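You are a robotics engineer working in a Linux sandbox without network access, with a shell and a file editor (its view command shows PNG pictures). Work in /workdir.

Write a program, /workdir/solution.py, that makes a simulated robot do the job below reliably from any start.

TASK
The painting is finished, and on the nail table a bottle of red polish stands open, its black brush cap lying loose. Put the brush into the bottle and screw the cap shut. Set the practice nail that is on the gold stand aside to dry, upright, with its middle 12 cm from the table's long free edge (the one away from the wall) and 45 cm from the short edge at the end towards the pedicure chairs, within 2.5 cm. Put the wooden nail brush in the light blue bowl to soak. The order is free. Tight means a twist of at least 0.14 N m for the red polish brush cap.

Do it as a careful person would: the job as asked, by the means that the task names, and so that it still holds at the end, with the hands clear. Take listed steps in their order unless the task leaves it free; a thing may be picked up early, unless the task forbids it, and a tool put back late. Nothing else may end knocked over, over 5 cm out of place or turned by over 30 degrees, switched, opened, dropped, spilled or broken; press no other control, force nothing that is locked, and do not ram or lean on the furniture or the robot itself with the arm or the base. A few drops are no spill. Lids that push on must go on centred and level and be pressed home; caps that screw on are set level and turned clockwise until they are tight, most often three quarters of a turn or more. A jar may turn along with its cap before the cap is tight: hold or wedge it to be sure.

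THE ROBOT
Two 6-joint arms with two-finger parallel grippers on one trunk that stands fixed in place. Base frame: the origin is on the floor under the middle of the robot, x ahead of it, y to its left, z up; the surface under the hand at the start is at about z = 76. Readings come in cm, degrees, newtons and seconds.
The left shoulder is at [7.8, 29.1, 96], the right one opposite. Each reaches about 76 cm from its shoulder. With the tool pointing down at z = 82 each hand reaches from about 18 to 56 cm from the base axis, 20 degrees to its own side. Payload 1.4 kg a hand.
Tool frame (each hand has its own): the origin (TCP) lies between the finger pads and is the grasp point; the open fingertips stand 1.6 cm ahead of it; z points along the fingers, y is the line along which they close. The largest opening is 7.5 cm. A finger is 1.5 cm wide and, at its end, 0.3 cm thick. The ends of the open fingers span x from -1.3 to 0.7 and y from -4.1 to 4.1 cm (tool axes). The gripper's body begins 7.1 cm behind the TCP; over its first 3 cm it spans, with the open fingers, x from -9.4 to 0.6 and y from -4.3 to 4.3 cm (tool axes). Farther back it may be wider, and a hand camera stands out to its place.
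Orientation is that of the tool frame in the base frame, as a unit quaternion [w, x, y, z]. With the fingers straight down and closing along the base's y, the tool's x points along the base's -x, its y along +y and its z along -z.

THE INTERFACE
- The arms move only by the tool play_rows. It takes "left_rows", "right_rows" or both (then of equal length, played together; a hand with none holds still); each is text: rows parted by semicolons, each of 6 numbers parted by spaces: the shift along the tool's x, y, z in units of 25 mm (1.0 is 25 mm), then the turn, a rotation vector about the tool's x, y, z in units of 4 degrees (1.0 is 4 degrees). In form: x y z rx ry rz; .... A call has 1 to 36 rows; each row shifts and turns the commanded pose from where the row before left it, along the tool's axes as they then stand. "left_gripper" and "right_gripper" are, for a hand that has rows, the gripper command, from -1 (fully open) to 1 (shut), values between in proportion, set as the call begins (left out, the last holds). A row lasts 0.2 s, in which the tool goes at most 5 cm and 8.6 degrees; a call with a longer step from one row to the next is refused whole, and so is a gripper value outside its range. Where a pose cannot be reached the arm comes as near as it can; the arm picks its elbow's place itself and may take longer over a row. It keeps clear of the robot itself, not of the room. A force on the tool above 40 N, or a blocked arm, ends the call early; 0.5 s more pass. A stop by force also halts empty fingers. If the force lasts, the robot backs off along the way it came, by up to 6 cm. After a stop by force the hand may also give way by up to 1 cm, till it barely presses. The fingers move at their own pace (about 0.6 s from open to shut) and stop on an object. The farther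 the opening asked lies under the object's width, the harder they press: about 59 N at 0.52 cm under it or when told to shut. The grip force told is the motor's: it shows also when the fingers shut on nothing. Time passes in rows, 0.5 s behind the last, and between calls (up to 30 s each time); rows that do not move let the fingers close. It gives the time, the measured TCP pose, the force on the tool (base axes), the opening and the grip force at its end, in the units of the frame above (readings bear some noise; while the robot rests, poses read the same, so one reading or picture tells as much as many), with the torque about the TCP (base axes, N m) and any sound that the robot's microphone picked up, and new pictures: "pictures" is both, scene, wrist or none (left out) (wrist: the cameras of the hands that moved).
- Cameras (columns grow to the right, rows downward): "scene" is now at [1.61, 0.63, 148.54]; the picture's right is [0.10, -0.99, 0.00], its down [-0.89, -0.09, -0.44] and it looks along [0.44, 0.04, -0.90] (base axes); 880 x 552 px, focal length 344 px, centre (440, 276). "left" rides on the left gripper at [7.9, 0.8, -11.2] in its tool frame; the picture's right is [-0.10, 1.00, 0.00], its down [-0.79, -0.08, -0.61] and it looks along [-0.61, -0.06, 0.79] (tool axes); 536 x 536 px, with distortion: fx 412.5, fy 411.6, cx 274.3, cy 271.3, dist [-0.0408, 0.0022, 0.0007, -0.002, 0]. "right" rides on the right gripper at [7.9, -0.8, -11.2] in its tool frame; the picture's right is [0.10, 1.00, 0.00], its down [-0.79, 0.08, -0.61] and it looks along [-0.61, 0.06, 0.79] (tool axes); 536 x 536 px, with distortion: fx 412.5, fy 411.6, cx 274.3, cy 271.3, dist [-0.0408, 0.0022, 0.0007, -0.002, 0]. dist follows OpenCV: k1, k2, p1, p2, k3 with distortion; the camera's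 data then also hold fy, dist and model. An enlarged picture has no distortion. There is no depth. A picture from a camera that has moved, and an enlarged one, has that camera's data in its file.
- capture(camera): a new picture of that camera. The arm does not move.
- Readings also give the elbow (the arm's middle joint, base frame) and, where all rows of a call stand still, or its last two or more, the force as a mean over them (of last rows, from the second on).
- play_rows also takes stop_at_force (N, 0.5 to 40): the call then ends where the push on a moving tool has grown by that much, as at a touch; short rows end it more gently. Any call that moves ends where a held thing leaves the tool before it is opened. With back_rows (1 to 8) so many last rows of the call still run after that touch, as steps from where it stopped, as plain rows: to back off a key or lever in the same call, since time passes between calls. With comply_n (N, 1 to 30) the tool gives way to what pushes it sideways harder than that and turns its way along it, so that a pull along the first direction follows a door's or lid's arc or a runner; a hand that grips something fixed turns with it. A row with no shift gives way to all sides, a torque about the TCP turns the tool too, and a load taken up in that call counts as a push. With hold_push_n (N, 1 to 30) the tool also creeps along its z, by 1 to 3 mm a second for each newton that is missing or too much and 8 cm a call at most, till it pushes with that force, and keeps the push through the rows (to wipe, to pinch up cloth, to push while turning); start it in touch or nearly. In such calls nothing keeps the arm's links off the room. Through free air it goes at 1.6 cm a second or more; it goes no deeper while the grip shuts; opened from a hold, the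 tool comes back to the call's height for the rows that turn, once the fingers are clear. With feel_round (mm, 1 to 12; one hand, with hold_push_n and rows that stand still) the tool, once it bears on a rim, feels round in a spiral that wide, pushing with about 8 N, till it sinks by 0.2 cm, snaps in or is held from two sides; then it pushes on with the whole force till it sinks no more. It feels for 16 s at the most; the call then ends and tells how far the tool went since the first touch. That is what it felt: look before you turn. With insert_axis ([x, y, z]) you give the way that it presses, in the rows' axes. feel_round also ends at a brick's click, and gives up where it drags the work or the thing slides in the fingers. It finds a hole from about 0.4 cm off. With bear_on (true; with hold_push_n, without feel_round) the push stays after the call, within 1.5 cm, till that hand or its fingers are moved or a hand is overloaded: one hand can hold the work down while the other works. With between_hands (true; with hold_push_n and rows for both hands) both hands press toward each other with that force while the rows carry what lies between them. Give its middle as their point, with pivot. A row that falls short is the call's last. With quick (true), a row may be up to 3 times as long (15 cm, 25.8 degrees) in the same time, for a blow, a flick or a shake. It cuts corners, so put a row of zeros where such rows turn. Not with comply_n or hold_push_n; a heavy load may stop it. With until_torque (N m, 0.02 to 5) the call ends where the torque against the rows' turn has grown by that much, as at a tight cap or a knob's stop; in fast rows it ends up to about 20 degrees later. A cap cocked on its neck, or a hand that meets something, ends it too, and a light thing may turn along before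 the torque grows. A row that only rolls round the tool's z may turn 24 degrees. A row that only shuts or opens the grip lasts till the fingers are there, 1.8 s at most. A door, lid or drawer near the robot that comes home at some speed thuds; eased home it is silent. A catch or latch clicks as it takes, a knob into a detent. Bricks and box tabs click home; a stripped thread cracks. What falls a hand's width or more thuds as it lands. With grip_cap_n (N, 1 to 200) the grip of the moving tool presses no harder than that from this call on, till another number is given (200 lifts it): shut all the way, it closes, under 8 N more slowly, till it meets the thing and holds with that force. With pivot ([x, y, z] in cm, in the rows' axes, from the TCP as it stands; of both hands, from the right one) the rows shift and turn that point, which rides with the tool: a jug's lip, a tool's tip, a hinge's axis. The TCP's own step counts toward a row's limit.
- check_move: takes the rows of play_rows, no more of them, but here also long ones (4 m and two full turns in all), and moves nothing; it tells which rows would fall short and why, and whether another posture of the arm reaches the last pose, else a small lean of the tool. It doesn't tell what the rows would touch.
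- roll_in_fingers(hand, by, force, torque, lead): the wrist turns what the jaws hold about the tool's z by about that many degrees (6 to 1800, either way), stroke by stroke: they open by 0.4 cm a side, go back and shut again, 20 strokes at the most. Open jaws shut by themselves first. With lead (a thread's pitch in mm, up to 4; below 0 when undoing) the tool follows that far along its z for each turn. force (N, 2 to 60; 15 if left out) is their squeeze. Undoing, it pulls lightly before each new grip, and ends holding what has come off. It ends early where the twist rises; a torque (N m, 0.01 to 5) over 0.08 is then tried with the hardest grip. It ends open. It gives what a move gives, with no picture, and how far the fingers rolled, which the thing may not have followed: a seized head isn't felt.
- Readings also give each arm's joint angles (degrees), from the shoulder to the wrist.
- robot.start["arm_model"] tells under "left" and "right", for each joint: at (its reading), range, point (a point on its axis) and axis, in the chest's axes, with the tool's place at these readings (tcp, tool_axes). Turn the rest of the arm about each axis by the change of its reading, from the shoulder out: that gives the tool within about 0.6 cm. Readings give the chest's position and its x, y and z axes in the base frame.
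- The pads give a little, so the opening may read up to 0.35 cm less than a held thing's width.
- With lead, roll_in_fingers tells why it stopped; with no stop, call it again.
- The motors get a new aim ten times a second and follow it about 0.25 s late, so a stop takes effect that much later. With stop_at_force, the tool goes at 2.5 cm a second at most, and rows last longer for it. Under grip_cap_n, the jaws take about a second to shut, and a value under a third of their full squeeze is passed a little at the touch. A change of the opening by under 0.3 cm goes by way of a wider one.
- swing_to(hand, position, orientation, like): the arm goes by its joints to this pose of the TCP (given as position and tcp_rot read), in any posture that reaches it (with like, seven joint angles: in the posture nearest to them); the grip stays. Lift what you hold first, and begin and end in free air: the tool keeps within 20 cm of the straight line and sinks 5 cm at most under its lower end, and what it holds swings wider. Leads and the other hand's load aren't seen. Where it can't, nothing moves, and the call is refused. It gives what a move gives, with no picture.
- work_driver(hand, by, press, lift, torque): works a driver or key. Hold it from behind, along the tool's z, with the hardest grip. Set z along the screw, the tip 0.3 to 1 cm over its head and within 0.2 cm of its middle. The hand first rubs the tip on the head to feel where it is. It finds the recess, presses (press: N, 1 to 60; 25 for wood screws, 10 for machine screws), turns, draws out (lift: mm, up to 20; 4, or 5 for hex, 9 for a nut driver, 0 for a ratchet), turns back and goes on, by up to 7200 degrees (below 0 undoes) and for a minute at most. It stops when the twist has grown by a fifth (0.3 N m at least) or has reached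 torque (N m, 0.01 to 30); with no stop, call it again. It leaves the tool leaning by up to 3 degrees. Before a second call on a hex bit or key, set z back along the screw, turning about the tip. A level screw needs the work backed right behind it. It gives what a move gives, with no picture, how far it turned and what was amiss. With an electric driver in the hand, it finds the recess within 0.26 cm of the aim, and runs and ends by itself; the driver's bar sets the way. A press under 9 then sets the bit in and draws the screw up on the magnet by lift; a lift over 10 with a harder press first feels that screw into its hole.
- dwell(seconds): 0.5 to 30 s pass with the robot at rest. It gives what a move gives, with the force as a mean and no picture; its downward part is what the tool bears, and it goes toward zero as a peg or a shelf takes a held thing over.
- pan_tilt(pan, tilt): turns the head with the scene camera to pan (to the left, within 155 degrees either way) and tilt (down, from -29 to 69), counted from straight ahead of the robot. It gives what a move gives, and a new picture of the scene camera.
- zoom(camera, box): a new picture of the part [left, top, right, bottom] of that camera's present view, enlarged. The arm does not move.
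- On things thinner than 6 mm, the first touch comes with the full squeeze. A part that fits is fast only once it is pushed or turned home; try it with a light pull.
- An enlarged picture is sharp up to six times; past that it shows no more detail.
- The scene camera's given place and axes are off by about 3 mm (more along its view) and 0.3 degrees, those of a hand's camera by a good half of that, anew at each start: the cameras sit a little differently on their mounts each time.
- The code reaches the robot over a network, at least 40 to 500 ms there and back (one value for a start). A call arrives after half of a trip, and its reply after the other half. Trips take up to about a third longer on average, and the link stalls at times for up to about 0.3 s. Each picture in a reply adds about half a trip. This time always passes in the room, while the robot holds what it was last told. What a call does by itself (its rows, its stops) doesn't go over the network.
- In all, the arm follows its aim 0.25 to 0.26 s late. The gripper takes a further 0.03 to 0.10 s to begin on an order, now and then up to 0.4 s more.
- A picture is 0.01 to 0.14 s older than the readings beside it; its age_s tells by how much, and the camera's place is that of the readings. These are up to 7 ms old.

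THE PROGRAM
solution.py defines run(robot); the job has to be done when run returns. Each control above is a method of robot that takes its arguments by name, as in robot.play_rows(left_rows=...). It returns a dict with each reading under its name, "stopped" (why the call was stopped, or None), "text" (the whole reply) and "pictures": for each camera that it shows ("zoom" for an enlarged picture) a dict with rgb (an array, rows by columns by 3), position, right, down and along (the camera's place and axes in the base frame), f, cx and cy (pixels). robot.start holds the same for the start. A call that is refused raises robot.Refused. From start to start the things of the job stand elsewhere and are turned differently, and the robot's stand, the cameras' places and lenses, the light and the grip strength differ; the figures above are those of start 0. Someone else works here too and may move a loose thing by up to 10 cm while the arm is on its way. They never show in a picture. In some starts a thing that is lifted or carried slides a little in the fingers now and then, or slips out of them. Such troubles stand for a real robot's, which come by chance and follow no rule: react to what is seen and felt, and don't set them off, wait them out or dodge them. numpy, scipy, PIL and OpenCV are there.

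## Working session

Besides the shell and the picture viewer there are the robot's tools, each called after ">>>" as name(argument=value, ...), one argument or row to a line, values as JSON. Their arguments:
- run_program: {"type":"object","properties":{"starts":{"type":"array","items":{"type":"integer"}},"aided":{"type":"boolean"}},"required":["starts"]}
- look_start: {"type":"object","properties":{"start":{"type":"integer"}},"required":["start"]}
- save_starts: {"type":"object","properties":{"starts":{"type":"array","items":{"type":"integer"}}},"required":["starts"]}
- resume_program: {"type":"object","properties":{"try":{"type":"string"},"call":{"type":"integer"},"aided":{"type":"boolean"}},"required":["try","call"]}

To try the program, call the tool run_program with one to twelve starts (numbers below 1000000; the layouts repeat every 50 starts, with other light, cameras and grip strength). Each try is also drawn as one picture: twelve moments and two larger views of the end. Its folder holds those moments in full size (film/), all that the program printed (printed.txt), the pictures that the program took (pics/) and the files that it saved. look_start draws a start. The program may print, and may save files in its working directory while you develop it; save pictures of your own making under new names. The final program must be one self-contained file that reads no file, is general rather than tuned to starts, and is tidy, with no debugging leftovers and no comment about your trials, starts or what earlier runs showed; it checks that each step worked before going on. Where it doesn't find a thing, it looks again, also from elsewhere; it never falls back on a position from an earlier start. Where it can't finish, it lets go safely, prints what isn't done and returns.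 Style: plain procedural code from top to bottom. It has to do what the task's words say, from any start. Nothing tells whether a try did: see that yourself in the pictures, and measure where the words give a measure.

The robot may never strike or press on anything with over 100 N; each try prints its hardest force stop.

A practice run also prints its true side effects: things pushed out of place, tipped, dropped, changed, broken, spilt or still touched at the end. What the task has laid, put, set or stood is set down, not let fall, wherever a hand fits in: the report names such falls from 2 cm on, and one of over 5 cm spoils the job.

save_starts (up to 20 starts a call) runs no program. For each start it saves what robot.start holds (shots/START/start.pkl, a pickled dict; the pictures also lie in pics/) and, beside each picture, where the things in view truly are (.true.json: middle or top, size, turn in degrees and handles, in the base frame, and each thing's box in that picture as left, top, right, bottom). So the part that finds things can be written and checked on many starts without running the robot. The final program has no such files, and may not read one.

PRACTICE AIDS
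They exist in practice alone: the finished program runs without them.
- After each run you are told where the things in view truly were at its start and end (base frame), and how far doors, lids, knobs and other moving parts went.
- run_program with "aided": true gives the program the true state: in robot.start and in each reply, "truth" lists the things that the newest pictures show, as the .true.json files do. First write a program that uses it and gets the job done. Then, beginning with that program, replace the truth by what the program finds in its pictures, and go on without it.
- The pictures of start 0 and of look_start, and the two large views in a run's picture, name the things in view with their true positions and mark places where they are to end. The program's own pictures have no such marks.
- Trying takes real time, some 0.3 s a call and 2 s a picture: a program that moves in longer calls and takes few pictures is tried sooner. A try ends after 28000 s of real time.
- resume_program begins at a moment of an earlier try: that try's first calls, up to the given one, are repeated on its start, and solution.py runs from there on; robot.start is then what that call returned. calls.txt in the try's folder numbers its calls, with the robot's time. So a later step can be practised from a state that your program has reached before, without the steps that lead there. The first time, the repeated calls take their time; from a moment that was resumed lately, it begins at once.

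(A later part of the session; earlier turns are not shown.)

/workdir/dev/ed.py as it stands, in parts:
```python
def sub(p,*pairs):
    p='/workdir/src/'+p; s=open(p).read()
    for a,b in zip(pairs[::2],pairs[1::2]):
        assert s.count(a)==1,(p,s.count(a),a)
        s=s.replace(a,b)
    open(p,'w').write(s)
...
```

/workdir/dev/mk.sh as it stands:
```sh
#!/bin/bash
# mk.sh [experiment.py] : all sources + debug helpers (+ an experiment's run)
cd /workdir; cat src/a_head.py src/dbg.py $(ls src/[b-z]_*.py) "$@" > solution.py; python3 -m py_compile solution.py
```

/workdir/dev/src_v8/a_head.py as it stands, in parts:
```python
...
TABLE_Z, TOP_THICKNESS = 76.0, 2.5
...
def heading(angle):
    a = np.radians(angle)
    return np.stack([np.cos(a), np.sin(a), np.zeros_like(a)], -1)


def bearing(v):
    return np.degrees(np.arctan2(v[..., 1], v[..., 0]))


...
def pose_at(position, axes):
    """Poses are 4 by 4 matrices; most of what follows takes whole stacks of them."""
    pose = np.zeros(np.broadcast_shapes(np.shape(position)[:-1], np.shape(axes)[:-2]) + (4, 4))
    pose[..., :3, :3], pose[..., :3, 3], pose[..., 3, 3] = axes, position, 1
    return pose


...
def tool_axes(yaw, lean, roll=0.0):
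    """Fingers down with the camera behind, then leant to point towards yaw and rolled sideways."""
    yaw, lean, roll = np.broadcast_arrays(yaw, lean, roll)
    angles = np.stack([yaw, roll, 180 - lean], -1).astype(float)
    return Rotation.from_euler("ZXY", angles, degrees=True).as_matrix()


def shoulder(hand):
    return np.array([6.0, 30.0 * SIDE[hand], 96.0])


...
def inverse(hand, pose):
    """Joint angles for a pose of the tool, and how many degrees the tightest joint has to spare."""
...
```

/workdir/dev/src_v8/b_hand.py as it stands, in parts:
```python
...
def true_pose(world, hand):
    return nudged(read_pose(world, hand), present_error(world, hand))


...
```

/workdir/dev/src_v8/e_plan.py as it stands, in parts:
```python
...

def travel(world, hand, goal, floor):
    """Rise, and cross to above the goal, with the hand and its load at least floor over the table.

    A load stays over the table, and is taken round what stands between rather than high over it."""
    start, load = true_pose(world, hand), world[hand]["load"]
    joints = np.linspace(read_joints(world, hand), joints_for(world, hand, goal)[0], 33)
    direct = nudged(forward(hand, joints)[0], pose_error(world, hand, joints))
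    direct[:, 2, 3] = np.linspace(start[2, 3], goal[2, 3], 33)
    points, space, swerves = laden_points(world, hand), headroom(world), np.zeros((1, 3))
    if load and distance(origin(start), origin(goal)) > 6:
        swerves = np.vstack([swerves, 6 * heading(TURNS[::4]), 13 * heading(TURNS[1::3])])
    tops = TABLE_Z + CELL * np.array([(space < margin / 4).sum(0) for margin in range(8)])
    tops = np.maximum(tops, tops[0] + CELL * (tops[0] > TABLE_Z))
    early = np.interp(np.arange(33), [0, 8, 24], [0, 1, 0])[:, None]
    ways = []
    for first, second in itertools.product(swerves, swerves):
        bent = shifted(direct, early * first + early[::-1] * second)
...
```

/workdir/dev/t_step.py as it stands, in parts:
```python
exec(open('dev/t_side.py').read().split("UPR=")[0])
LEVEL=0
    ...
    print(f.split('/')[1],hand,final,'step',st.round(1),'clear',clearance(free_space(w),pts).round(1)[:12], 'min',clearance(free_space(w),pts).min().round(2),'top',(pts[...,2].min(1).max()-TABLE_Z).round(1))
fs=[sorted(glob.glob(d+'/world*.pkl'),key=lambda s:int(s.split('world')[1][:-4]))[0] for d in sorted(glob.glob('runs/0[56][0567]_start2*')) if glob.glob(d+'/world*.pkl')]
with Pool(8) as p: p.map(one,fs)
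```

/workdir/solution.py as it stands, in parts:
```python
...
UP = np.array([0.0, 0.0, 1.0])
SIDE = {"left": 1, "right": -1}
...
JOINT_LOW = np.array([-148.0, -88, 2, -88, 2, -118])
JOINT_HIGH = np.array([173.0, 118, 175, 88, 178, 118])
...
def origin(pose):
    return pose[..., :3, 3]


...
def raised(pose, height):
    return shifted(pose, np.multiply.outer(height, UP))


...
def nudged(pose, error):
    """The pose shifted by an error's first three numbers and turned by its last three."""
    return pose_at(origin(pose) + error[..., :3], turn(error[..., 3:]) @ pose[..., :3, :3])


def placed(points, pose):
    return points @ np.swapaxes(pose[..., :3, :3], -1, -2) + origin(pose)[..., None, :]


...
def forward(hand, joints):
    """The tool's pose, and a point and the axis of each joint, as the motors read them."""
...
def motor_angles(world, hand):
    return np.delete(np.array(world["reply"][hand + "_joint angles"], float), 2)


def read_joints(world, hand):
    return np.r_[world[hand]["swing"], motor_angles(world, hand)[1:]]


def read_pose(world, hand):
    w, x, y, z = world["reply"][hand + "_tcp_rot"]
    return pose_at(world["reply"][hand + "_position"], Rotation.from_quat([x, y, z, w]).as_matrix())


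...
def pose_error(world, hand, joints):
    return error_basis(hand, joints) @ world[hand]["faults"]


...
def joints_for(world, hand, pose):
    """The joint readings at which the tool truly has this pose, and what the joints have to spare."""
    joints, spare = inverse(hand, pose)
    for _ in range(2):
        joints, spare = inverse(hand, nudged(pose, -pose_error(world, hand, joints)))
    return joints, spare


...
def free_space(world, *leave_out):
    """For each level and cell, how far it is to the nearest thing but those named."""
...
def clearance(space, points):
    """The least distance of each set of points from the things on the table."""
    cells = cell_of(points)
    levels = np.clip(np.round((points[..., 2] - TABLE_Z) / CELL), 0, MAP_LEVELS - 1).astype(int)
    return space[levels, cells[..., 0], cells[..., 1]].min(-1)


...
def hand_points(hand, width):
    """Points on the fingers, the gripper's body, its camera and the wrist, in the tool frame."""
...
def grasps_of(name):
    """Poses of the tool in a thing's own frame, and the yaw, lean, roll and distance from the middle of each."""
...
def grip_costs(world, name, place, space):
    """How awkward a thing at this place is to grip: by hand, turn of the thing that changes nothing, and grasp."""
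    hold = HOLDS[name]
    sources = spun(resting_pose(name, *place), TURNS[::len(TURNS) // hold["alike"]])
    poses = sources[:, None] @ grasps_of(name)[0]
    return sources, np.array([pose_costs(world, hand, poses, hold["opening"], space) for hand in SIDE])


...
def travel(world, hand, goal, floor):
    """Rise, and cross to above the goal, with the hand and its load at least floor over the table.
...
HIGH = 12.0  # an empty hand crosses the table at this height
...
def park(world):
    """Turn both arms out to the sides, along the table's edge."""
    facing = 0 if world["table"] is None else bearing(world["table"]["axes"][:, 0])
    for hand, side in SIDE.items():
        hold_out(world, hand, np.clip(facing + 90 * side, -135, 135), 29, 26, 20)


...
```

```bash
cd /workdir && cat > dev/t_lotion.py <<'EOF'
exec(open('dev/t_side.py').read().split("UPR=")[0])
LEVEL=0
got=[]
def put(w,hand,q):
    p=forward(hand,q)[0]
    w['reply']={**w['reply'],hand+'_joint angles':np.insert(q,2,0),hand+'_position':origin(p),hand+'_tcp_rot':np.roll(Rotation.from_matrix(p[:3,:3]).as_quat(),1)}
    w[hand].update(swing=q[0],stopped=False)
def drive(w,h,path,touching=False):
    got.append(np.clip(path,JOINT_LOW+1,JOINT_HIGH-1)); put(w,h,got[-1][-1])
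def one(f):
    w=pickle.load(open(f,'rb')); w['tints']={}
    T=w['table']; out=[]
    def tp(x,y,h): return T['corner']+T['axes']@[36+x,71-y]+h*UP
    tall=np.array([tp(x,51.5,16) for x in np.linspace(24,32,9)])
    for name in ('stand','brush','cap','bottle'):
        if name not in w['things']: continue
        sources,take=grip_costs(w,name,w['things'][name],free_space(w,name))
        for s,hand in enumerate(SIDE):
            if np.isinf(take[s].min()): continue
            i,g=np.unravel_index(take[s].argmin(),take[s].shape)
            pose=sources[i]@grasps_of(name)[0][g]
            q0=read_joints(w,hand); got.clear()
            travel(w,hand,pose,HIGH); put(w,hand,joints_for(w,hand,raised(pose,5))[0]); park(w)
            for J in got:
                J=np.vstack([np.linspace(a,b,4) for a,b in zip(J,J[1:])])
                P=nudged(forward(hand,J)[0],pose_error(w,hand,J))
                pts=placed(hand_points(hand,7.5),P)
                d=np.linalg.norm(pts.reshape(-1,1,3)-tall,axis=2).min()
                deep=((pts-T['corner'])@T['axes'][:,0]).max()
                out.append((round(d,1),name,hand,len(J)//4,round(deep),round(clearance(free_space(w),pts).min(),1)))
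    return f.split('/')[1],'lotion',min(out)[:3],'deepest',max(o[4] for o in out),'rows',max(o[3] for o in out),'clear',min(o[5] for o in out)
ds=[d for d in sorted(glob.glob('runs/0[56][0567]_start2*')) if glob.glob(d+'/world*.pkl') and d[5:8] in ('055','056','060','067')]
fs=[sorted(glob.glob(d+'/world*.pkl'),key=lambda s:int(s.split('world')[1][:-4]))[0] for d in ds]
with Pool(4) as p:
    for r in p.map(one,fs): print(*r)
EOF
dev/mk.sh; grep -n '"axes"\|"corner"' src/c_see.py; time python3 dev/t_lotion.py 2>&1 | sed 's/np.float64//g' | sort -t'(' -k3 -n | head -16; cp dev/final_v8.py solution.py
```

```text
244:    middle = world["table"]["corner"] + world["table"]["axes"] @ world["table"]["size"] / 2
254:    local = (points[..., :2] - table["corner"]) @ table["axes"]
287:    return {"corner": axes @ start, "axes": axes, "size": local.max(0) - start}


                          ~~~~~~~~~~~~~~~~~~~~~~~~~~~~~~~~~^~~~~
                    ~~~~^^^^^^^^^^^^^^^
                   ~~^^^^^^^^^^^
             ~~~~~^^^^^^^^
           ~~~~~~~~~~~~~~~~~~~~~~~~~~~~~~~~~~~~~~~~~~~~~~~~~~~~~~~^^
    def tp(x,y,h): return T['corner']+T['axes']@[36+x,71-y]+h*UP
    for r in p.map(one,fs): print(*r)
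    raise self._value
    result = (True, func(*args, **kwds))
    return list(map(*args))
    return self._map_async(func, iterable, mapstar, chunksize).get()
    tall=np.array([tp(x,51.5,16) for x in np.linspace(24,32,9)])
real	0m0.486s
user	0m0.559s
sys	0m0.080s
```

```bash
cd /workdir && sed -i "s|return T\['corner'\]+T\['axes'\]@\[36+x,71-y\]+h\*UP|return np.r_[T['corner']+T['axes']@[37.5+x,72.5-y],TABLE_Z+h]|; s|((pts-T\['corner'\])|((pts[...,:2]-T['corner'])|" dev/t_lotion.py; cat dev/load.py | head; dev/mk.sh; time python3 dev/t_lotion.py 2>&1 | sed 's/np.float64//g' | sort -t'(' -k3 -n | head -16; cp dev/final_v8.py solution.py
```

```text
import glob
for _f_ in ['src/a_head.py','src/dbg.py']+sorted(glob.glob('src/[b-z]_*.py')): exec(compile(open(_f_).read(),_f_,'exec'))
np.set_printoptions(linewidth=200,suppress=True,precision=2)
def note(*a,level=1):
    if level<=LEVEL: print(*[_f(x) for x in a])


                    ~~~~^^^^^^^^^^^^^^^
                 ~~~~~~~~~~~^^^^^^^^^
             ~~~~~^^^^^^^^
           ~~~~~~~~~~~~~~~~~~~~~~~~~~~~~~~~~~~~~~~~~~~~~~~~~~~~~~~^^
    for r in p.map(one,fs): print(*r)
    q0=read_joints(w,hand); got.clear()
    raise self._value
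    result = (True, func(*args, **kwds))
    return list(map(*args))
    return np.r_[world[hand]["swing"], motor_angles(world, hand)[1:]]
    return self._map_async(func, iterable, mapstar, chunksize).get()
real	1m22.990s
user	2m32.452s
sys	0m9.634s
```

```bash
cd /workdir && grep -n -A6 "def save_world" src/dbg.py; python3 - <<'EOF'
s=open('dev/t_lotion.py').read()
s=s.replace("    T=w['table']; out=[]\n","""    T=w['table']; out=[]
    for hand,side in SIDE.items():
        az=np.clip(bearing(T['axes'][:,0])+90*side,-135,135)
        put(w,hand,inverse(hand,pose_at(shoulder(hand)*[1,1,0]+29*heading(az)+(TABLE_Z+26)*UP,tool_axes(az,20)))[0]); w['reply'][hand+'_grip_width']=7.5; w[hand]['load']=None
""").replace("with Pool(4) as p:","fs=[f for f in fs if len(sys.argv)<2 or f.split('/')[1][-2:] in sys.argv[1:]]\nwith Pool(4) as p:")
open('dev/t_lotion.py','w').write(s)
EOF
time python3 dev/t_lotion.py 11 30 31 34 35 36 42 47 19 20 02 09 2>&1 | sed 's/np.float64//g' | tail -16
```

```text
19:def save_world(world):
20-    keep('world%03d' % world['reply']['time_s'], world)
21-NM={'bottle':'red polish','cap':'red polish brush cap','stand':'practice nail on the gold stand','brush':'nail brush','bowl':'soak bowl'}
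22-def truth_of(world, hand, *names):
23-    if 'truth' not in world['robot'].start: return None
24-    t = {x['name']: x for x in world['robot'].capture(camera=hand).get('truth', [])}
25-    return [(*t[NM[n]]['centre'], t[NM[n]]['yaw'], t[NM[n]]['tilt']) if NM[n] in t else None for n in names]
055_start2002 lotion ((24.8), 'brush', 'left') deepest 41 rows 35 clear 3.7
055_start2009 lotion ((16.8), 'stand', 'left') deepest 49 rows 37 clear 1.8
055_start2011 lotion ((3.9), 'cap', 'left') deepest 61 rows 44 clear 1.8
056_start2019 lotion ((29.6), 'brush', 'right') deepest 53 rows 36 clear 2.8
056_start2020 lotion ((32.1), 'brush', 'right') deepest 50 rows 35 clear 2.8
060_start2030 lotion ((0.2), 'stand', 'left') deepest 67 rows 46 clear 1.8
060_start2031 lotion ((3.1), 'cap', 'left') deepest 62 rows 43 clear 1.8
060_start2034 lotion ((0.1), 'stand', 'left') deepest 67 rows 50 clear 1.8
060_start2035 lotion ((4.2), 'cap', 'left') deepest 61 rows 44 clear 1.8
067_start2036 lotion ((0.3), 'stand', 'left') deepest 66 rows 44 clear 1.8
067_start2042 lotion ((0.2), 'cap', 'left') deepest 72 rows 48 clear 1.8
067_start2047 lotion ((32.9), 'stand', 'left') deepest 36 rows 38 clear 1.6
real	0m41.133s
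user	1m15.219s
sys	0m4.671s
```

```bash
cd /workdir && cat > /tmp/e3.py <<'EOF'
exec(open('/workdir/dev/ed.py').read())
sub('e_plan.py', '''def travel(world, hand, goal, floor):''', '''def direct_way(world, hand, goal):
    """Poses of the tool as the joints go to a goal.

    An empty arm unfolds only in the inner part of a wide swing, so that it keeps off the tall things by the wall."""
    first, last = read_joints(world, hand), joints_for(world, hand, goal)[0]
    shares = np.linspace(np.zeros(6), 1, 33)
    if not world[hand]["load"]:
        inner, haste = float(last[0] > first[0]), max(abs(last[0] - first[0]) / 50, 1)
        shares[:, 1:] = np.clip(inner + haste * (shares[:, 1:] - inner), 0, 1)
    joints = first + shares * (last - first)
    way = nudged(forward(hand, joints)[0], pose_error(world, hand, joints))
    way[:, 2, 3] = np.interp(shares[:, 1], [0, 1], [true_pose(world, hand)[2, 3], goal[2, 3]])
    return way


def travel(world, hand, goal, floor):''')
sub('e_plan.py', '''    start, load = true_pose(world, hand), world[hand]["load"]
    joints = np.linspace(read_joints(world, hand), joints_for(world, hand, goal)[0], 33)
    direct = nudged(forward(hand, joints)[0], pose_error(world, hand, joints))
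    direct[:, 2, 3] = np.linspace(start[2, 3], goal[2, 3], 33)
''', '''    start, direct, load = true_pose(world, hand), direct_way(world, hand, goal), world[hand]["load"]
''')
EOF
python3 /tmp/e3.py; time python3 dev/t_lotion.py 11 30 31 34 35 36 42 47 19 20 02 09 2>&1 | sed 's/np.float64//g' | tail -16; dev/final.sh; python3 /tmp/chk.py | head -3
```

```text
055_start2002 lotion ((28.1), 'brush', 'left') deepest 40 rows 31 clear 2.8
055_start2009 lotion ((23.6), 'stand', 'left') deepest 47 rows 33 clear 1.8
055_start2011 lotion ((16.7), 'brush', 'left') deepest 47 rows 36 clear 2.8
056_start2019 lotion ((31.3), 'brush', 'right') deepest 41 rows 32 clear 2.8
056_start2020 lotion ((34.8), 'brush', 'right') deepest 39 rows 31 clear 2.8
060_start2030 lotion ((18.5), 'brush', 'left') deepest 50 rows 37 clear 2.8
060_start2031 lotion ((19.3), 'brush', 'left') deepest 48 rows 36 clear 2.8
060_start2034 lotion ((16.1), 'brush', 'left') deepest 49 rows 40 clear 2.0
060_start2035 lotion ((19.6), 'brush', 'left') deepest 49 rows 36 clear 2.8
067_start2036 lotion ((22.6), 'stand', 'left') deepest 51 rows 37 clear 2.5
067_start2042 lotion ((16.6), 'brush', 'left') deepest 53 rows 39 clear 2.8
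067_start2047 lotion ((35.2), 'brush', 'left') deepest 32 rows 32 clear 1.6
unused top {'run'}
run undefined {'setback'}
blank runs []
real	0m44.114s
user	1m17.160s
sys	0m4.667s
```

```bash
cd /workdir && cp solution.py dev/final_v9.py && rm -rf dev/src_v9 && cp -r src dev/src_v9 && grep -c DEBUG solution.py; diff dev/final_v8.py solution.py
```

```text
0
1064a1065,1079
> def direct_way(world, hand, goal):
>     """Poses of the tool as the joints go to a goal.
> 
>     An empty arm unfolds only in the inner part of a wide swing, so that it keeps off the tall things by the wall."""
>     first, last = read_joints(world, hand), joints_for(world, hand, goal)[0]
>     shares = np.linspace(np.zeros(6), 1, 33)
>     if not world[hand]["load"]:
>         inner, haste = float(last[0] > first[0]), max(abs(last[0] - first[0]) / 50, 1)
>         shares[:, 1:] = np.clip(inner + haste * (shares[:, 1:] - inner), 0, 1)
>     joints = first + shares * (last - first)
>     way = nudged(forward(hand, joints)[0], pose_error(world, hand, joints))
>     way[:, 2, 3] = np.interp(shares[:, 1], [0, 1], [true_pose(world, hand)[2, 3], goal[2, 3]])
>     return way
> 
> 
1069,1072c1084
<     start, load = true_pose(world, hand), world[hand]["load"]
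<     joints = np.linspace(read_joints(world, hand), joints_for(world, hand, goal)[0], 33)
<     direct = nudged(forward(hand, joints)[0], pose_error(world, hand, joints))
<     direct[:, 2, 3] = np.linspace(start[2, 3], goal[2, 3], 33)
---
>     start, direct, load = true_pose(world, hand), direct_way(world, hand, goal), world[hand]["load"]
```

>>> run_program(
  starts=[5011,5019,5020,5030,5031,5034,5035,5036,5042,5047,5048,5049],
)

```text
start 5011: the program ran to its end; ended at 589 s after 415 calls; force stops 0; side effects: none; picture: runs/078_start5011/film.png
truly, at the start (base frame, cm): red polish middle [40.7, 17.9, 78.4], turned -7.0 degrees; practice nail on the gold stand middle [56.1, 4.4, 77.3], turned 132.0 degrees; nail table top [65.8, 12.7, 76.0], turned 45.0 degrees; nail brush middle [33.7, 29.5, 77.7], turned 12.0 degrees; soak bowl middle [60.9, -22.9, 78.8], turned -10.0 degrees; pink polish brush cap middle [56.6, 14.1, 80.2], turned -45.0 degrees; pink polish middle [56.6, 14.1, 78.4], turned -45.0 degrees; red polish brush cap middle [53.3, -3.4, 77.1], turned 45.0 degrees; nail lamp middle [56.6, 42.4, 80.8], turned 45.0 degrees; yellow hand towel middle [28.7, 54.4, 76.3], its own corners [[28.3, 32.9, 76.3], [48.7, 52.5, 76.3], [29.5, 73.9, 76.3], [9.1, 54.3, 76.3]], 100% lying open; coral polish brush cap middle [65.8, 13.4, 80.2], turned -25.0 degrees; coral polish middle [65.8, 13.4, 78.4], turned -25.0 degrees
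truly, at the end (base frame, cm): red polish middle [40.9, 18.0, 78.4], turned -8.0 degrees; practice nail on the gold stand middle [29.0, 13.9, 77.3], turned 23.0 degrees; nail table top [65.8, 12.7, 76.0], turned 45.0 degrees; nail brush middle [60.9, -22.7, 79.3], turned -178.0 degrees; soak bowl middle [60.9, -22.9, 78.8], turned -10.0 degrees
truly, parts that move: nail lamp key slides from 0 (shut) to 2 (open) mm: -0 at the start, -0 to -0 on the way, -0 at the end; massage lotion pump slides from 0 (shut) to 13 (open) mm: -0 at the start, -0 to -0 on the way, -0 at the end; dial turns from 0 (shut) to 355 (open) degrees: 0 at the start, 0 to 0 on the way, 0 at the end
The cap is tight after 380 degrees, at 0.67 N m.
All three jobs are done.

start 5019: the program ran to its end; ended at 769 s after 446 calls; force stops 0; side effects: none; picture: runs/078_start5019/film.png
truly, at the start (base frame, cm): red polish middle [35.2, -38.7, 78.4], turned -43.0 degrees; practice nail on the gold stand middle [29.3, -40.9, 77.3], turned -150.0 degrees; nail table top [41.0, -51.6, 76.0], turned -45.0 degrees; nail brush middle [60.7, -22.1, 77.7], turned -66.0 degrees; soak bowl middle [6.2, -51.1, 78.8], turned 43.0 degrees; pink polish brush cap middle [42.4, -42.4, 80.2], turned -135.0 degrees; red polish brush cap middle [24.9, -39.2, 77.1], turned -45.0 degrees; coral polish brush cap middle [41.7, -51.6, 80.2], turned -115.0 degrees; pink polish middle [42.4, -42.4, 78.4], turned -135.0 degrees; coral polish middle [41.7, -51.6, 78.4], turned -115.0 degrees; practice nail on the grey stand middle [25.6, -58.8, 77.3], turned -45.0 degrees; practice nail on the green stand middle [35.4, -63.6, 77.3], turned -45.0 degrees; white buffer block middle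 [54.4, -58.7, 77.2], turned -20.0 degrees; nail lamp key middle [67.9, -39.6, 85.9], slid to -0.0 (shut 0.0, open 0.2); black emery board middle [44.5, -70.0, 76.2], turned 39.0 degrees
truly, at the end (base frame, cm): red polish middle [36.6, -38.8, 78.4], turned -20.0 degrees; practice nail on the gold stand middle [42.8, -13.7, 77.3], turned -26.0 degrees; nail table top [41.0, -51.6, 76.0], turned -45.0 degrees; nail brush middle [6.0, -51.2, 79.4], turned -52.0 degrees; soak bowl middle [6.2, -51.1, 78.8], turned 43.0 degrees
truly, parts that move: nail lamp key slides from 0 (shut) to 2 (open) mm: -0 at the start, -0 to -0 on the way, -0 at the end; sanitiser spray trigger turns from 0 (shut) to 20 (open) degrees: -0 at the start, -0 to -0 on the way, -0 at the end; massage lotion pump slides from 0 (shut) to 13 (open) mm: -0 at the start, -0 to -0 on the way, -0 at the end
Setback in screwing the red polish shut: the right arm stopped short (out of reach).
The cap is tight after 370 degrees, at 0.66 N m.
All three jobs are done.

start 5020: the program ran to its end; ended at 730 s after 420 calls; force stops 0; side effects: none; picture: runs/078_start5020/film.png
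truly, at the start (base frame, cm): red polish middle [40.7, -24.2, 78.4], turned -141.0 degrees; nail brush middle [57.5, -20.6, 77.7], turned 83.0 degrees; soak bowl middle [5.8, -50.2, 78.8], turned -149.0 degrees; pink polish brush cap middle [42.4, -42.4, 80.2], turned -135.0 degrees; pink polish middle [42.4, -42.4, 78.4], turned -135.0 degrees; red polish brush cap middle [24.9, -39.2, 77.1], turned -45.0 degrees; coral polish middle [41.7, -51.6, 78.4], turned -115.0 degrees; practice nail on the grey stand middle [25.6, -58.8, 77.3], turned -45.0 degrees; nail lamp middle [70.7, -42.4, 80.8], turned -45.0 degrees; practice nail on the black stand middle [21.1, -65.0, 77.3], turned -45.0 degrees; practice nail on the blue stand middle [30.4, -71.4, 77.3], turned -45.0 degrees
truly, at the end (base frame, cm): red polish middle [41.5, -24.0, 78.4], turned -141.0 degrees; practice nail on the gold stand middle [42.3, -14.5, 77.3], turned -123.0 degrees; nail table top [41.0, -51.6, 76.0], turned -45.0 degrees; nail brush middle [5.8, -50.2, 79.4], turned 3.0 degrees; soak bowl middle [5.8, -50.2, 78.8], turned -149.0 degrees
truly, parts that move: sanitiser spray trigger turns from 0 (shut) to 20 (open) degrees: -0 at the start, -0 to -0 on the way, -0 at the end; nail lamp key slides from 0 (shut) to 2 (open) mm: -0 at the start, -0 to -0 on the way, -0 at the end; massage lotion pump slides from 0 (shut) to 13 (open) mm: -0 at the start, -0 to -0 on the way, -0 at the end
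The cap is tight after 372 degrees, at 0.68 N m.
Setback in putting the nail brush in the bowl: the right arm stopped short (out of reach).
All three jobs are done.

start 5030: the program ran to its end; ended at 461 s after 317 calls; force stops 0; side effects: none; picture: runs/078_start5030/film.png
truly, at the start (base frame, cm): red polish middle [35.4, 16.3, 78.4], turned -131.0 degrees; practice nail on the gold stand middle [63.5, -0.6, 77.3], turned 69.0 degrees; nail table top [65.8, 12.7, 76.0], turned 45.0 degrees; nail brush middle [50.4, 28.3, 77.7], turned -105.0 degrees; soak bowl middle [58.8, -24.5, 78.8], turned 44.0 degrees; pink polish brush cap middle [56.6, 14.1, 80.2], turned -45.0 degrees; pink polish middle [56.6, 14.1, 78.4], turned -45.0 degrees; red polish brush cap middle [53.3, -3.4, 77.1], turned 45.0 degrees; nail lamp middle [56.6, 42.4, 80.8], turned 45.0 degrees; coral polish brush cap middle [65.8, 13.4, 80.2], turned -25.0 degrees; yellow hand towel middle [28.7, 54.4, 76.3], its own corners [[28.3, 32.9, 76.3], [48.7, 52.5, 76.3], [29.5, 73.9, 76.3], [9.1, 54.3, 76.3]], 100% lying open; coral polish middle [65.8, 13.4, 78.4], turned -25.0 degrees
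truly, at the end (base frame, cm): red polish middle [35.4, 16.8, 78.4], turned -130.0 degrees; practice nail on the gold stand middle [28.7, 13.7, 77.3], turned 116.0 degrees; nail table top [65.8, 12.7, 76.0], turned 45.0 degrees; nail brush middle [58.7, -24.4, 79.4], turned -178.0 degrees; soak bowl middle [58.8, -24.5, 78.8], turned 44.0 degrees
truly, parts that move: nail lamp key slides from 0 (shut) to 2 (open) mm: -0 at the start, -0 to -0 on the way, -0 at the end; massage lotion pump slides from 0 (shut) to 13 (open) mm: -0 at the start, -0 to -0 on the way, -0 at the end; dial turns from 0 (shut) to 355 (open) degrees: 0 at the start, 0 to 0 on the way, 0 at the end
The cap is tight after 367 degrees, at 0.59 N m.
All three jobs are done.

start 5031: the program ran to its end; ended at 693 s after 489 calls; force stops 0; side effects: none; picture: runs/078_start5031/film.png
truly, at the start (base frame, cm): red polish middle [44.1, 15.6, 78.4], turned 165.0 degrees; practice nail on the gold stand middle [52.6, 5.2, 77.3], turned -75.0 degrees; nail table top [65.8, 12.7, 76.0], turned 45.0 degrees; nail brush middle [51.3, 21.6, 77.7], turned 86.0 degrees; soak bowl middle [61.4, -17.8, 78.8], turned 72.0 degrees; pink polish brush cap middle [56.6, 14.1, 80.2], turned -45.0 degrees; pink polish middle [56.6, 14.1, 78.4], turned -45.0 degrees; red polish brush cap middle [53.3, -3.4, 77.1], turned 45.0 degrees; nail lamp key middle [53.7, 39.6, 85.9], slid to -0.0 (shut 0.0, open 0.2); coral polish brush cap middle [65.8, 13.4, 80.2], turned -25.0 degrees; nail lamp middle [56.6, 42.4, 80.8], turned 45.0 degrees; coral polish middle [65.8, 13.4, 78.4], turned -25.0 degrees
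truly, at the end (base frame, cm): red polish middle [44.8, 16.3, 78.4], turned 167.0 degrees; practice nail on the gold stand middle [28.5, 14.1, 77.3], turned -162.0 degrees; nail table top [65.8, 12.7, 76.0], turned 45.0 degrees; nail brush middle [61.8, -17.7, 79.3], turned 1.0 degrees; soak bowl middle [61.4, -17.8, 78.8], turned 72.0 degrees
truly, parts that move: nail lamp key slides from 0 (shut) to 2 (open) mm: -0 at the start, -0 to -0 on the way, -0 at the end; massage lotion pump slides from 0 (shut) to 13 (open) mm: -0 at the start, -0 to -0 on the way, -0 at the end; dial turns from 0 (shut) to 355 (open) degrees: 0 at the start, 0 to 0 on the way, 0 at the end
The cap is tight after 382 degrees, at 0.68 N m.
All three jobs are done.

start 5034: the program ran to its end; ended at 919 s after 468 calls; force stops 0; side effects: none; picture: runs/078_start5034/film.png
truly, at the start (base frame, cm): red polish middle [40.9, 14.0, 78.4], turned 110.0 degrees; practice nail on the gold stand middle [64.8, -2.3, 77.3], turned 127.0 degrees; nail table top [72.8, 5.6, 76.0], turned 45.0 degrees; nail brush middle [45.0, 28.1, 77.7], turned 60.0 degrees; soak bowl middle [61.6, -28.2, 78.8], turned -35.0 degrees; nail lamp key middle [60.8, 32.5, 85.9], slid to -0.0 (shut 0.0, open 0.2); pink polish brush cap middle [63.6, 7.1, 80.2], turned -45.0 degrees; pink polish middle [63.6, 7.1, 78.4], turned -45.0 degrees; yellow hand towel middle [35.7, 47.3, 76.3], its own corners [[35.4, 25.8, 76.3], [55.8, 45.4, 76.3], [36.5, 66.8, 76.3], [16.1, 47.2, 76.3]], 100% lying open; red polish brush cap middle [60.4, -10.5, 77.1], turned 45.0 degrees; nail lamp middle [63.6, 35.3, 80.8], turned 45.0 degrees
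truly, at the end (base frame, cm): red polish middle [41.3, 14.1, 78.4], turned 122.0 degrees; practice nail on the gold stand middle [35.7, 6.6, 77.3], turned 147.0 degrees; nail table top [72.8, 5.6, 76.0], turned 45.0 degrees; nail brush middle [62.0, -28.4, 79.3], turned 2.0 degrees; soak bowl middle [61.6, -28.2, 78.8], turned -35.0 degrees
truly, parts that move: nail lamp key slides from 0 (shut) to 2 (open) mm: -0 at the start, -0 to -0 on the way, -0 at the end; massage lotion pump slides from 0 (shut) to 13 (open) mm: -0 at the start, -0 to -0 on the way, -0 at the end
The cap is tight after 380 degrees, at 0.77 N m.
All three jobs are done.

start 5035: the program ran to its end; ended at 539 s after 321 calls; force stops 0; side effects: none; picture: runs/078_start5035/film.png
truly, at the start (base frame, cm): red polish middle [46.0, 12.9, 78.4], turned -169.0 degrees; practice nail on the gold stand middle [56.4, 3.0, 77.3], turned 49.0 degrees; nail table top [65.8, 12.7, 76.0], turned 45.0 degrees; nail brush middle [54.2, 20.7, 77.7], turned -115.0 degrees; soak bowl middle [62.6, -22.0, 78.8], turned -141.0 degrees; pink polish brush cap middle [56.6, 14.1, 80.2], turned -45.0 degrees; pink polish middle [56.6, 14.1, 78.4], turned -45.0 degrees; red polish brush cap middle [53.3, -3.4, 77.1], turned 45.0 degrees; nail lamp key middle [53.7, 39.6, 85.9], slid to -0.0 (shut 0.0, open 0.2); coral polish brush cap middle [65.8, 13.4, 80.2], turned -25.0 degrees; coral polish middle [65.8, 13.4, 78.4], turned -25.0 degrees
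truly, at the end (base frame, cm): red polish middle [46.1, 12.8, 78.4], turned -169.0 degrees; practice nail on the gold stand middle [28.7, 14.0, 77.3], turned -51.0 degrees; nail table top [65.8, 12.7, 76.0], turned 45.0 degrees; nail brush middle [62.7, -21.8, 79.4], turned -169.0 degrees; soak bowl middle [62.6, -22.0, 78.8], turned -141.0 degrees
truly, parts that move: nail lamp key slides from 0 (shut) to 2 (open) mm: -0 at the start, -0 to -0 on the way, -0 at the end; massage lotion pump slides from 0 (shut) to 13 (open) mm: -0 at the start, -0 to -0 on the way, -0 at the end; dial turns from 0 (shut) to 355 (open) degrees: 0 at the start, 0 to 0 on the way, 0 at the end
The cap is tight after 365 degrees, at 0.56 N m.
All three jobs are done.

start 5036: the program ran to its end; ended at 516 s after 326 calls; force stops 0; side effects: none; picture: runs/078_start5036/film.png
truly, at the start (base frame, cm): red polish middle [43.1, 5.5, 78.4], turned 100.0 degrees; practice nail on the gold stand middle [63.9, 2.7, 77.3], turned 179.0 degrees; nail table top [65.8, 12.7, 76.0], turned 45.0 degrees; nail brush middle [36.8, 18.6, 77.7], turned 128.0 degrees; soak bowl middle [63.2, -23.5, 78.8], turned -139.0 degrees; pink polish brush cap middle [56.6, 14.1, 80.2], turned -45.0 degrees; pink polish middle [56.6, 14.1, 78.4], turned -45.0 degrees; red polish brush cap middle [53.3, -3.4, 77.1], turned 45.0 degrees; nail lamp key middle [53.7, 39.6, 85.9], slid to -0.0 (shut 0.0, open 0.2); coral polish brush cap middle [65.8, 13.4, 80.2], turned -25.0 degrees; coral polish middle [65.8, 13.4, 78.4], turned -25.0 degrees; nail lamp middle [56.6, 42.4, 80.8], turned 45.0 degrees
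truly, at the end (base frame, cm): red polish middle [43.4, 6.0, 78.4], turned 92.0 degrees; practice nail on the gold stand middle [28.8, 14.0, 77.3], turned -136.0 degrees; nail table top [65.8, 12.7, 76.0], turned 45.0 degrees; nail brush middle [63.5, -23.5, 79.4], turned 179.0 degrees; soak bowl middle [63.2, -23.5, 78.8], turned -139.0 degrees
truly, parts that move: nail lamp key slides from 0 (shut) to 2 (open) mm: -0 at the start, -0 to -0 on the way, -0 at the end; massage lotion pump slides from 0 (shut) to 13 (open) mm: -0 at the start, -0 to -0 on the way, -0 at the end
The cap is tight after 372 degrees, at 0.67 N m.
All three jobs are done.

start 5042: the program ran to its end; ended at 603 s after 399 calls; force stops 0; side effects: none; picture: runs/078_start5042/film.png
truly, at the start (base frame, cm): red polish middle [47.0, -3.3, 78.4], turned -128.0 degrees; practice nail on the gold stand middle [63.9, -3.7, 77.3], turned 41.0 degrees; nail table top [65.8, 5.6, 76.0], turned 45.0 degrees; nail brush middle [44.7, 25.9, 77.7], turned -49.0 degrees; soak bowl middle [59.7, -30.1, 78.8], turned -90.0 degrees; pink polish brush cap middle [56.6, 7.1, 80.2], turned -45.0 degrees; nail lamp key middle [53.7, 32.5, 85.9], slid to -0.0 (shut 0.0, open 0.2); red polish brush cap middle [53.3, -10.5, 77.1], turned 45.0 degrees; pink polish middle [56.6, 7.1, 78.4], turned -45.0 degrees; coral polish brush cap middle [65.8, 6.3, 80.2], turned -25.0 degrees; nail lamp middle [56.6, 35.3, 80.8], turned 45.0 degrees; yellow hand towel middle [28.7, 47.3, 76.3], its own corners [[28.3, 25.8, 76.3], [48.7, 45.4, 76.3], [29.5, 66.8, 76.3], [9.1, 47.2, 76.3]], 100% lying open; coral polish middle [65.8, 6.3, 78.4], turned -25.0 degrees
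truly, at the end (base frame, cm): red polish middle [47.9, -3.6, 78.4], turned -138.0 degrees; practice nail on the gold stand middle [28.1, 6.9, 77.3], turned 72.0 degrees; nail table top [65.8, 5.6, 76.0], turned 45.0 degrees; nail brush middle [59.6, -29.7, 79.3], turned -37.0 degrees; soak bowl middle [59.7, -30.1, 78.8], turned -90.0 degrees
truly, parts that move: nail lamp key slides from 0 (shut) to 2 (open) mm: -0 at the start, -0 to -0 on the way, -0 at the end; dial turns from 0 (shut) to 355 (open) degrees: 0 at the start, 0 to 0 on the way, 0 at the end; massage lotion pump slides from 0 (shut) to 13 (open) mm: -0 at the start, -0 to -0 on the way, -0 at the end
The cap is tight after 377 degrees, at 0.61 N m.
Setback in putting the nail brush in the bowl: the brush is no longer where it was.
Setback in setting the practice nail aside: the right arm stopped short (stopped in row 9 (right hand): the held thing left the tool).
All three jobs are done.

start 5047: the program ran to its end; ended at 629 s after 421 calls; force stops 0; side effects: none; picture: runs/078_start5047/film.png
truly, at the start (base frame, cm): red polish middle [58.9, 9.0, 78.4], turned -98.0 degrees; practice nail on the gold stand middle [60.2, -3.5, 77.3], turned 31.0 degrees; nail table top [70.5, -2.5, 76.0], turned 0.0 degrees; nail brush middle [59.0, 21.7, 77.7], turned -77.0 degrees; soak bowl middle [43.1, -16.1, 78.8], turned 137.0 degrees; red polish brush cap middle [50.3, -5.1, 77.1], turned 0.0 degrees; pink polish brush cap middle [65.0, 5.0, 80.2], turned -90.0 degrees; pink polish middle [65.0, 5.0, 78.4], turned -90.0 degrees
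truly, at the end (base frame, cm): red polish middle [59.8, 8.5, 78.4], turned -114.0 degrees; practice nail on the gold stand middle [44.9, 24.6, 77.3], turned 64.0 degrees; nail table top [70.5, -2.5, 76.0], turned 0.0 degrees; nail brush middle [43.2, -16.2, 79.2], turned 4.0 degrees; soak bowl middle [43.1, -16.1, 78.8], turned 137.0 degrees
truly, parts that move: nail lamp key slides from 0 (shut) to 2 (open) mm: -0 at the start, -0 to -0 on the way, -0 at the end; massage lotion pump slides from 0 (shut) to 13 (open) mm: -0 at the start, -0 to -0 on the way, -0 at the end
The cap is tight after 390 degrees, at 0.64 N m.
Setback in putting the nail brush in the bowl: the left arm stopped short (stopped in row 9 (left hand): the held thing left the tool).
Setback in putting the nail brush in the bowl: the brush is no longer where it was.
Setback in putting the nail brush in the bowl: the left arm stopped short (stopped in row 14 (left hand): the held thing left the tool).
All three jobs are done.

start 5048: the program ran to its end; ended at 1345 s after 687 calls; force stops 0; side effects: nail brush was dropped, not set down; nail brush was let fall 7 cm into its place; picture: runs/078_start5048/film.png
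truly, at the start (base frame, cm): red polish middle [49.1, 10.8, 78.4], turned 45.0 degrees; practice nail on the gold stand middle [61.4, 4.5, 77.3], turned 138.0 degrees; nail table top [60.5, -2.5, 76.0], turned 0.0 degrees; nail brush middle [60.8, 14.6, 77.7], turned 64.0 degrees; soak bowl middle [39.9, -22.4, 78.8], turned -93.0 degrees; red polish brush cap middle [40.3, -5.1, 77.1], turned 0.0 degrees; pink polish brush cap middle [55.0, 5.0, 80.2], turned -90.0 degrees; pink polish middle [55.0, 5.0, 78.4], turned -90.0 degrees; practice nail on the grey stand middle [54.7, -18.5, 77.3], turned 0.0 degrees; coral polish brush cap middle [61.0, -2.0, 80.2], turned -70.0 degrees; coral polish middle [61.0, -2.0, 78.4], turned -70.0 degrees; practice nail on the black stand middle [55.9, -26.0, 77.3], turned 0.0 degrees; nail lamp key middle [71.0, 25.0, 85.9], slid to -0.0 (shut 0.0, open 0.2)
truly, at the end (base frame, cm): red polish middle [49.6, 11.0, 78.4], turned 70.0 degrees; practice nail on the gold stand middle [35.0, 24.8, 77.3], turned 127.0 degrees; nail table top [60.5, -2.5, 76.0], turned 0.0 degrees; nail brush middle [44.2, -16.3, 77.7], turned -29.0 degrees; soak bowl middle [40.2, -25.7, 78.8], turned -95.0 degrees
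truly, parts that move: nail lamp key slides from 0 (shut) to 2 (open) mm: -0 at the start, -0 to -0 on the way, -0 at the end; sanitiser spray trigger turns from 0 (shut) to 20 (open) degrees: -0 at the start, -0 to -0 on the way, -0 at the end
The cap is tight after 377 degrees, at 0.57 N m.
Setback in putting the nail brush in the bowl: the right arm stopped short (stopped in row 15 (right hand): the held thing left the tool).
Setback in putting the nail brush in the bowl: the fingers have not got hold of the brush.
Setback in putting the nail brush in the bowl: the brush is not where it was seen.
Setback in putting the nail brush in the bowl: the brush is not where it was seen.
Setback in putting the nail brush in the bowl: the brush is not where it was seen.
Setback in putting the nail brush in the bowl: the fingers have not got hold of the brush.
Setback in putting the nail brush in the bowl: the brush is not where it was seen.
Setback in putting the nail brush in the bowl: the brush is not where it was seen.
Setback in putting the nail brush in the bowl: the fingers have not got hold of the brush.
Setback in putting the nail brush in the bowl: the brush is not where it was seen.
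Not done: putting the nail brush in the bowl.

start 5049: the program ran to its end; ended at 582 s after 353 calls; force stops 0; side effects: none; picture: runs/078_start5049/film.png
truly, at the start (base frame, cm): red polish middle [45.8, 8.9, 78.4], turned 114.0 degrees; practice nail on the gold stand middle [57.5, -15.7, 77.3], turned 4.0 degrees; nail table top [65.5, -7.5, 76.0], turned 0.0 degrees; nail brush middle [65.8, 8.5, 77.7], turned -132.0 degrees; soak bowl middle [42.0, -22.9, 78.8], turned 176.0 degrees; red polish brush cap middle [45.3, -10.1, 77.1], turned 0.0 degrees; pink polish brush cap middle [60.0, 0.0, 80.2], turned -90.0 degrees; pink polish middle [60.0, 0.0, 78.4], turned -90.0 degrees; practice nail on the grey stand middle [59.7, -23.5, 77.3], turned 0.0 degrees; coral polish brush cap middle [66.0, -7.0, 80.2], turned -70.0 degrees
truly, at the end (base frame, cm): red polish middle [46.2, 9.6, 78.4], turned 115.0 degrees; practice nail on the gold stand middle [40.2, 19.7, 77.3], turned 85.0 degrees; nail table top [65.5, -7.5, 76.0], turned 0.0 degrees; nail brush middle [42.1, -22.9, 79.4], turned 167.0 degrees; soak bowl middle [42.0, -22.9, 78.8], turned 176.0 degrees
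truly, parts that move: nail lamp key slides from 0 (shut) to 2 (open) mm: -0 at the start, -0 to -0 on the way, -0 at the end
The cap is tight after 370 degrees, at 0.59 N m.
Setback in putting the nail brush in the bowl: the brush is no longer where it was.
All three jobs are done.
```

```bash
cd /workdir; ls runs/078_start5048/pics/*.png | xargs -n1 basename | sed 's/.png//' | awk -F_ '$1>290 && $1<470' | tr '\n' ' '; cat dev/scenes.py | head -20
```

```text
291_zoom 292_zoom 295_scene 296_left 298_scene 299_left 305_scene 306_left 314_scene 315_zoom 316_zoom 317_zoom 318_zoom 319_zoom 322_scene 323_left 325_scene 326_left 333_scene 334_left 342_scene 343_zoom 344_zoom 345_zoom 346_zoom 347_zoom 350_scene 351_right 353_scene 354_right 363_scene 364_zoom 365_zoom 366_zoom 367_zoom 368_zoom 371_scene 372_zoom 373_zoom 374_zoom 375_zoom 379_left 383_left 387_scene 388_left 390_scene 391_left 399_scene 400_zoom 401_zoom 402_zoom 403_zoom 404_zoom 407_scene 408_zoom 409_zoom 410_zoom 411_zoom 415_right 420_scene 421_left 423_scene 424_left 434_scene 435_zoom 436_zoom 437_zoom 438_zoom 439_zoom 442_scene 443_zoom 444_zoom 445_zoom 446_zoom 451_left 457_scene 458_left 460_scene 461_left 467_scene 468_left exec(open('dev/t_side.py').read().split("UPR=")[0])
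from PIL import ImageDraw
LEVEL=0
d='runs/'+sys.argv[1]+'/pics/'; lo,hi=map(int,sys.argv[2:4]); at=[float(sys.argv[4]),float(sys.argv[5]),78]
ims=[]
for f in sorted(glob.glob(d+'*_scene.png')):
    n=int(f.split('/')[-1][:3])
    if not lo<=n<=hi: continue
    p=pic(f); u,v=project(p,at).astype(int)
    im=Image.fromarray(p['rgb']).crop((u-100,v-70,u+100,v+70))
    ImageDraw.Draw(im).text((4,4),str(n),fill=(0,0,255)); ims.append(im)
c=7; out=Image.new('RGB',(200*c,140*((len(ims)+c-1)//c)))
for i,im in enumerate(ims): out.paste(im,(200*(i%c),140*(i//c)))
out.save('pics/scenes_%s_%d.png'%(sys.argv[1],lo)); print(out.size)
```

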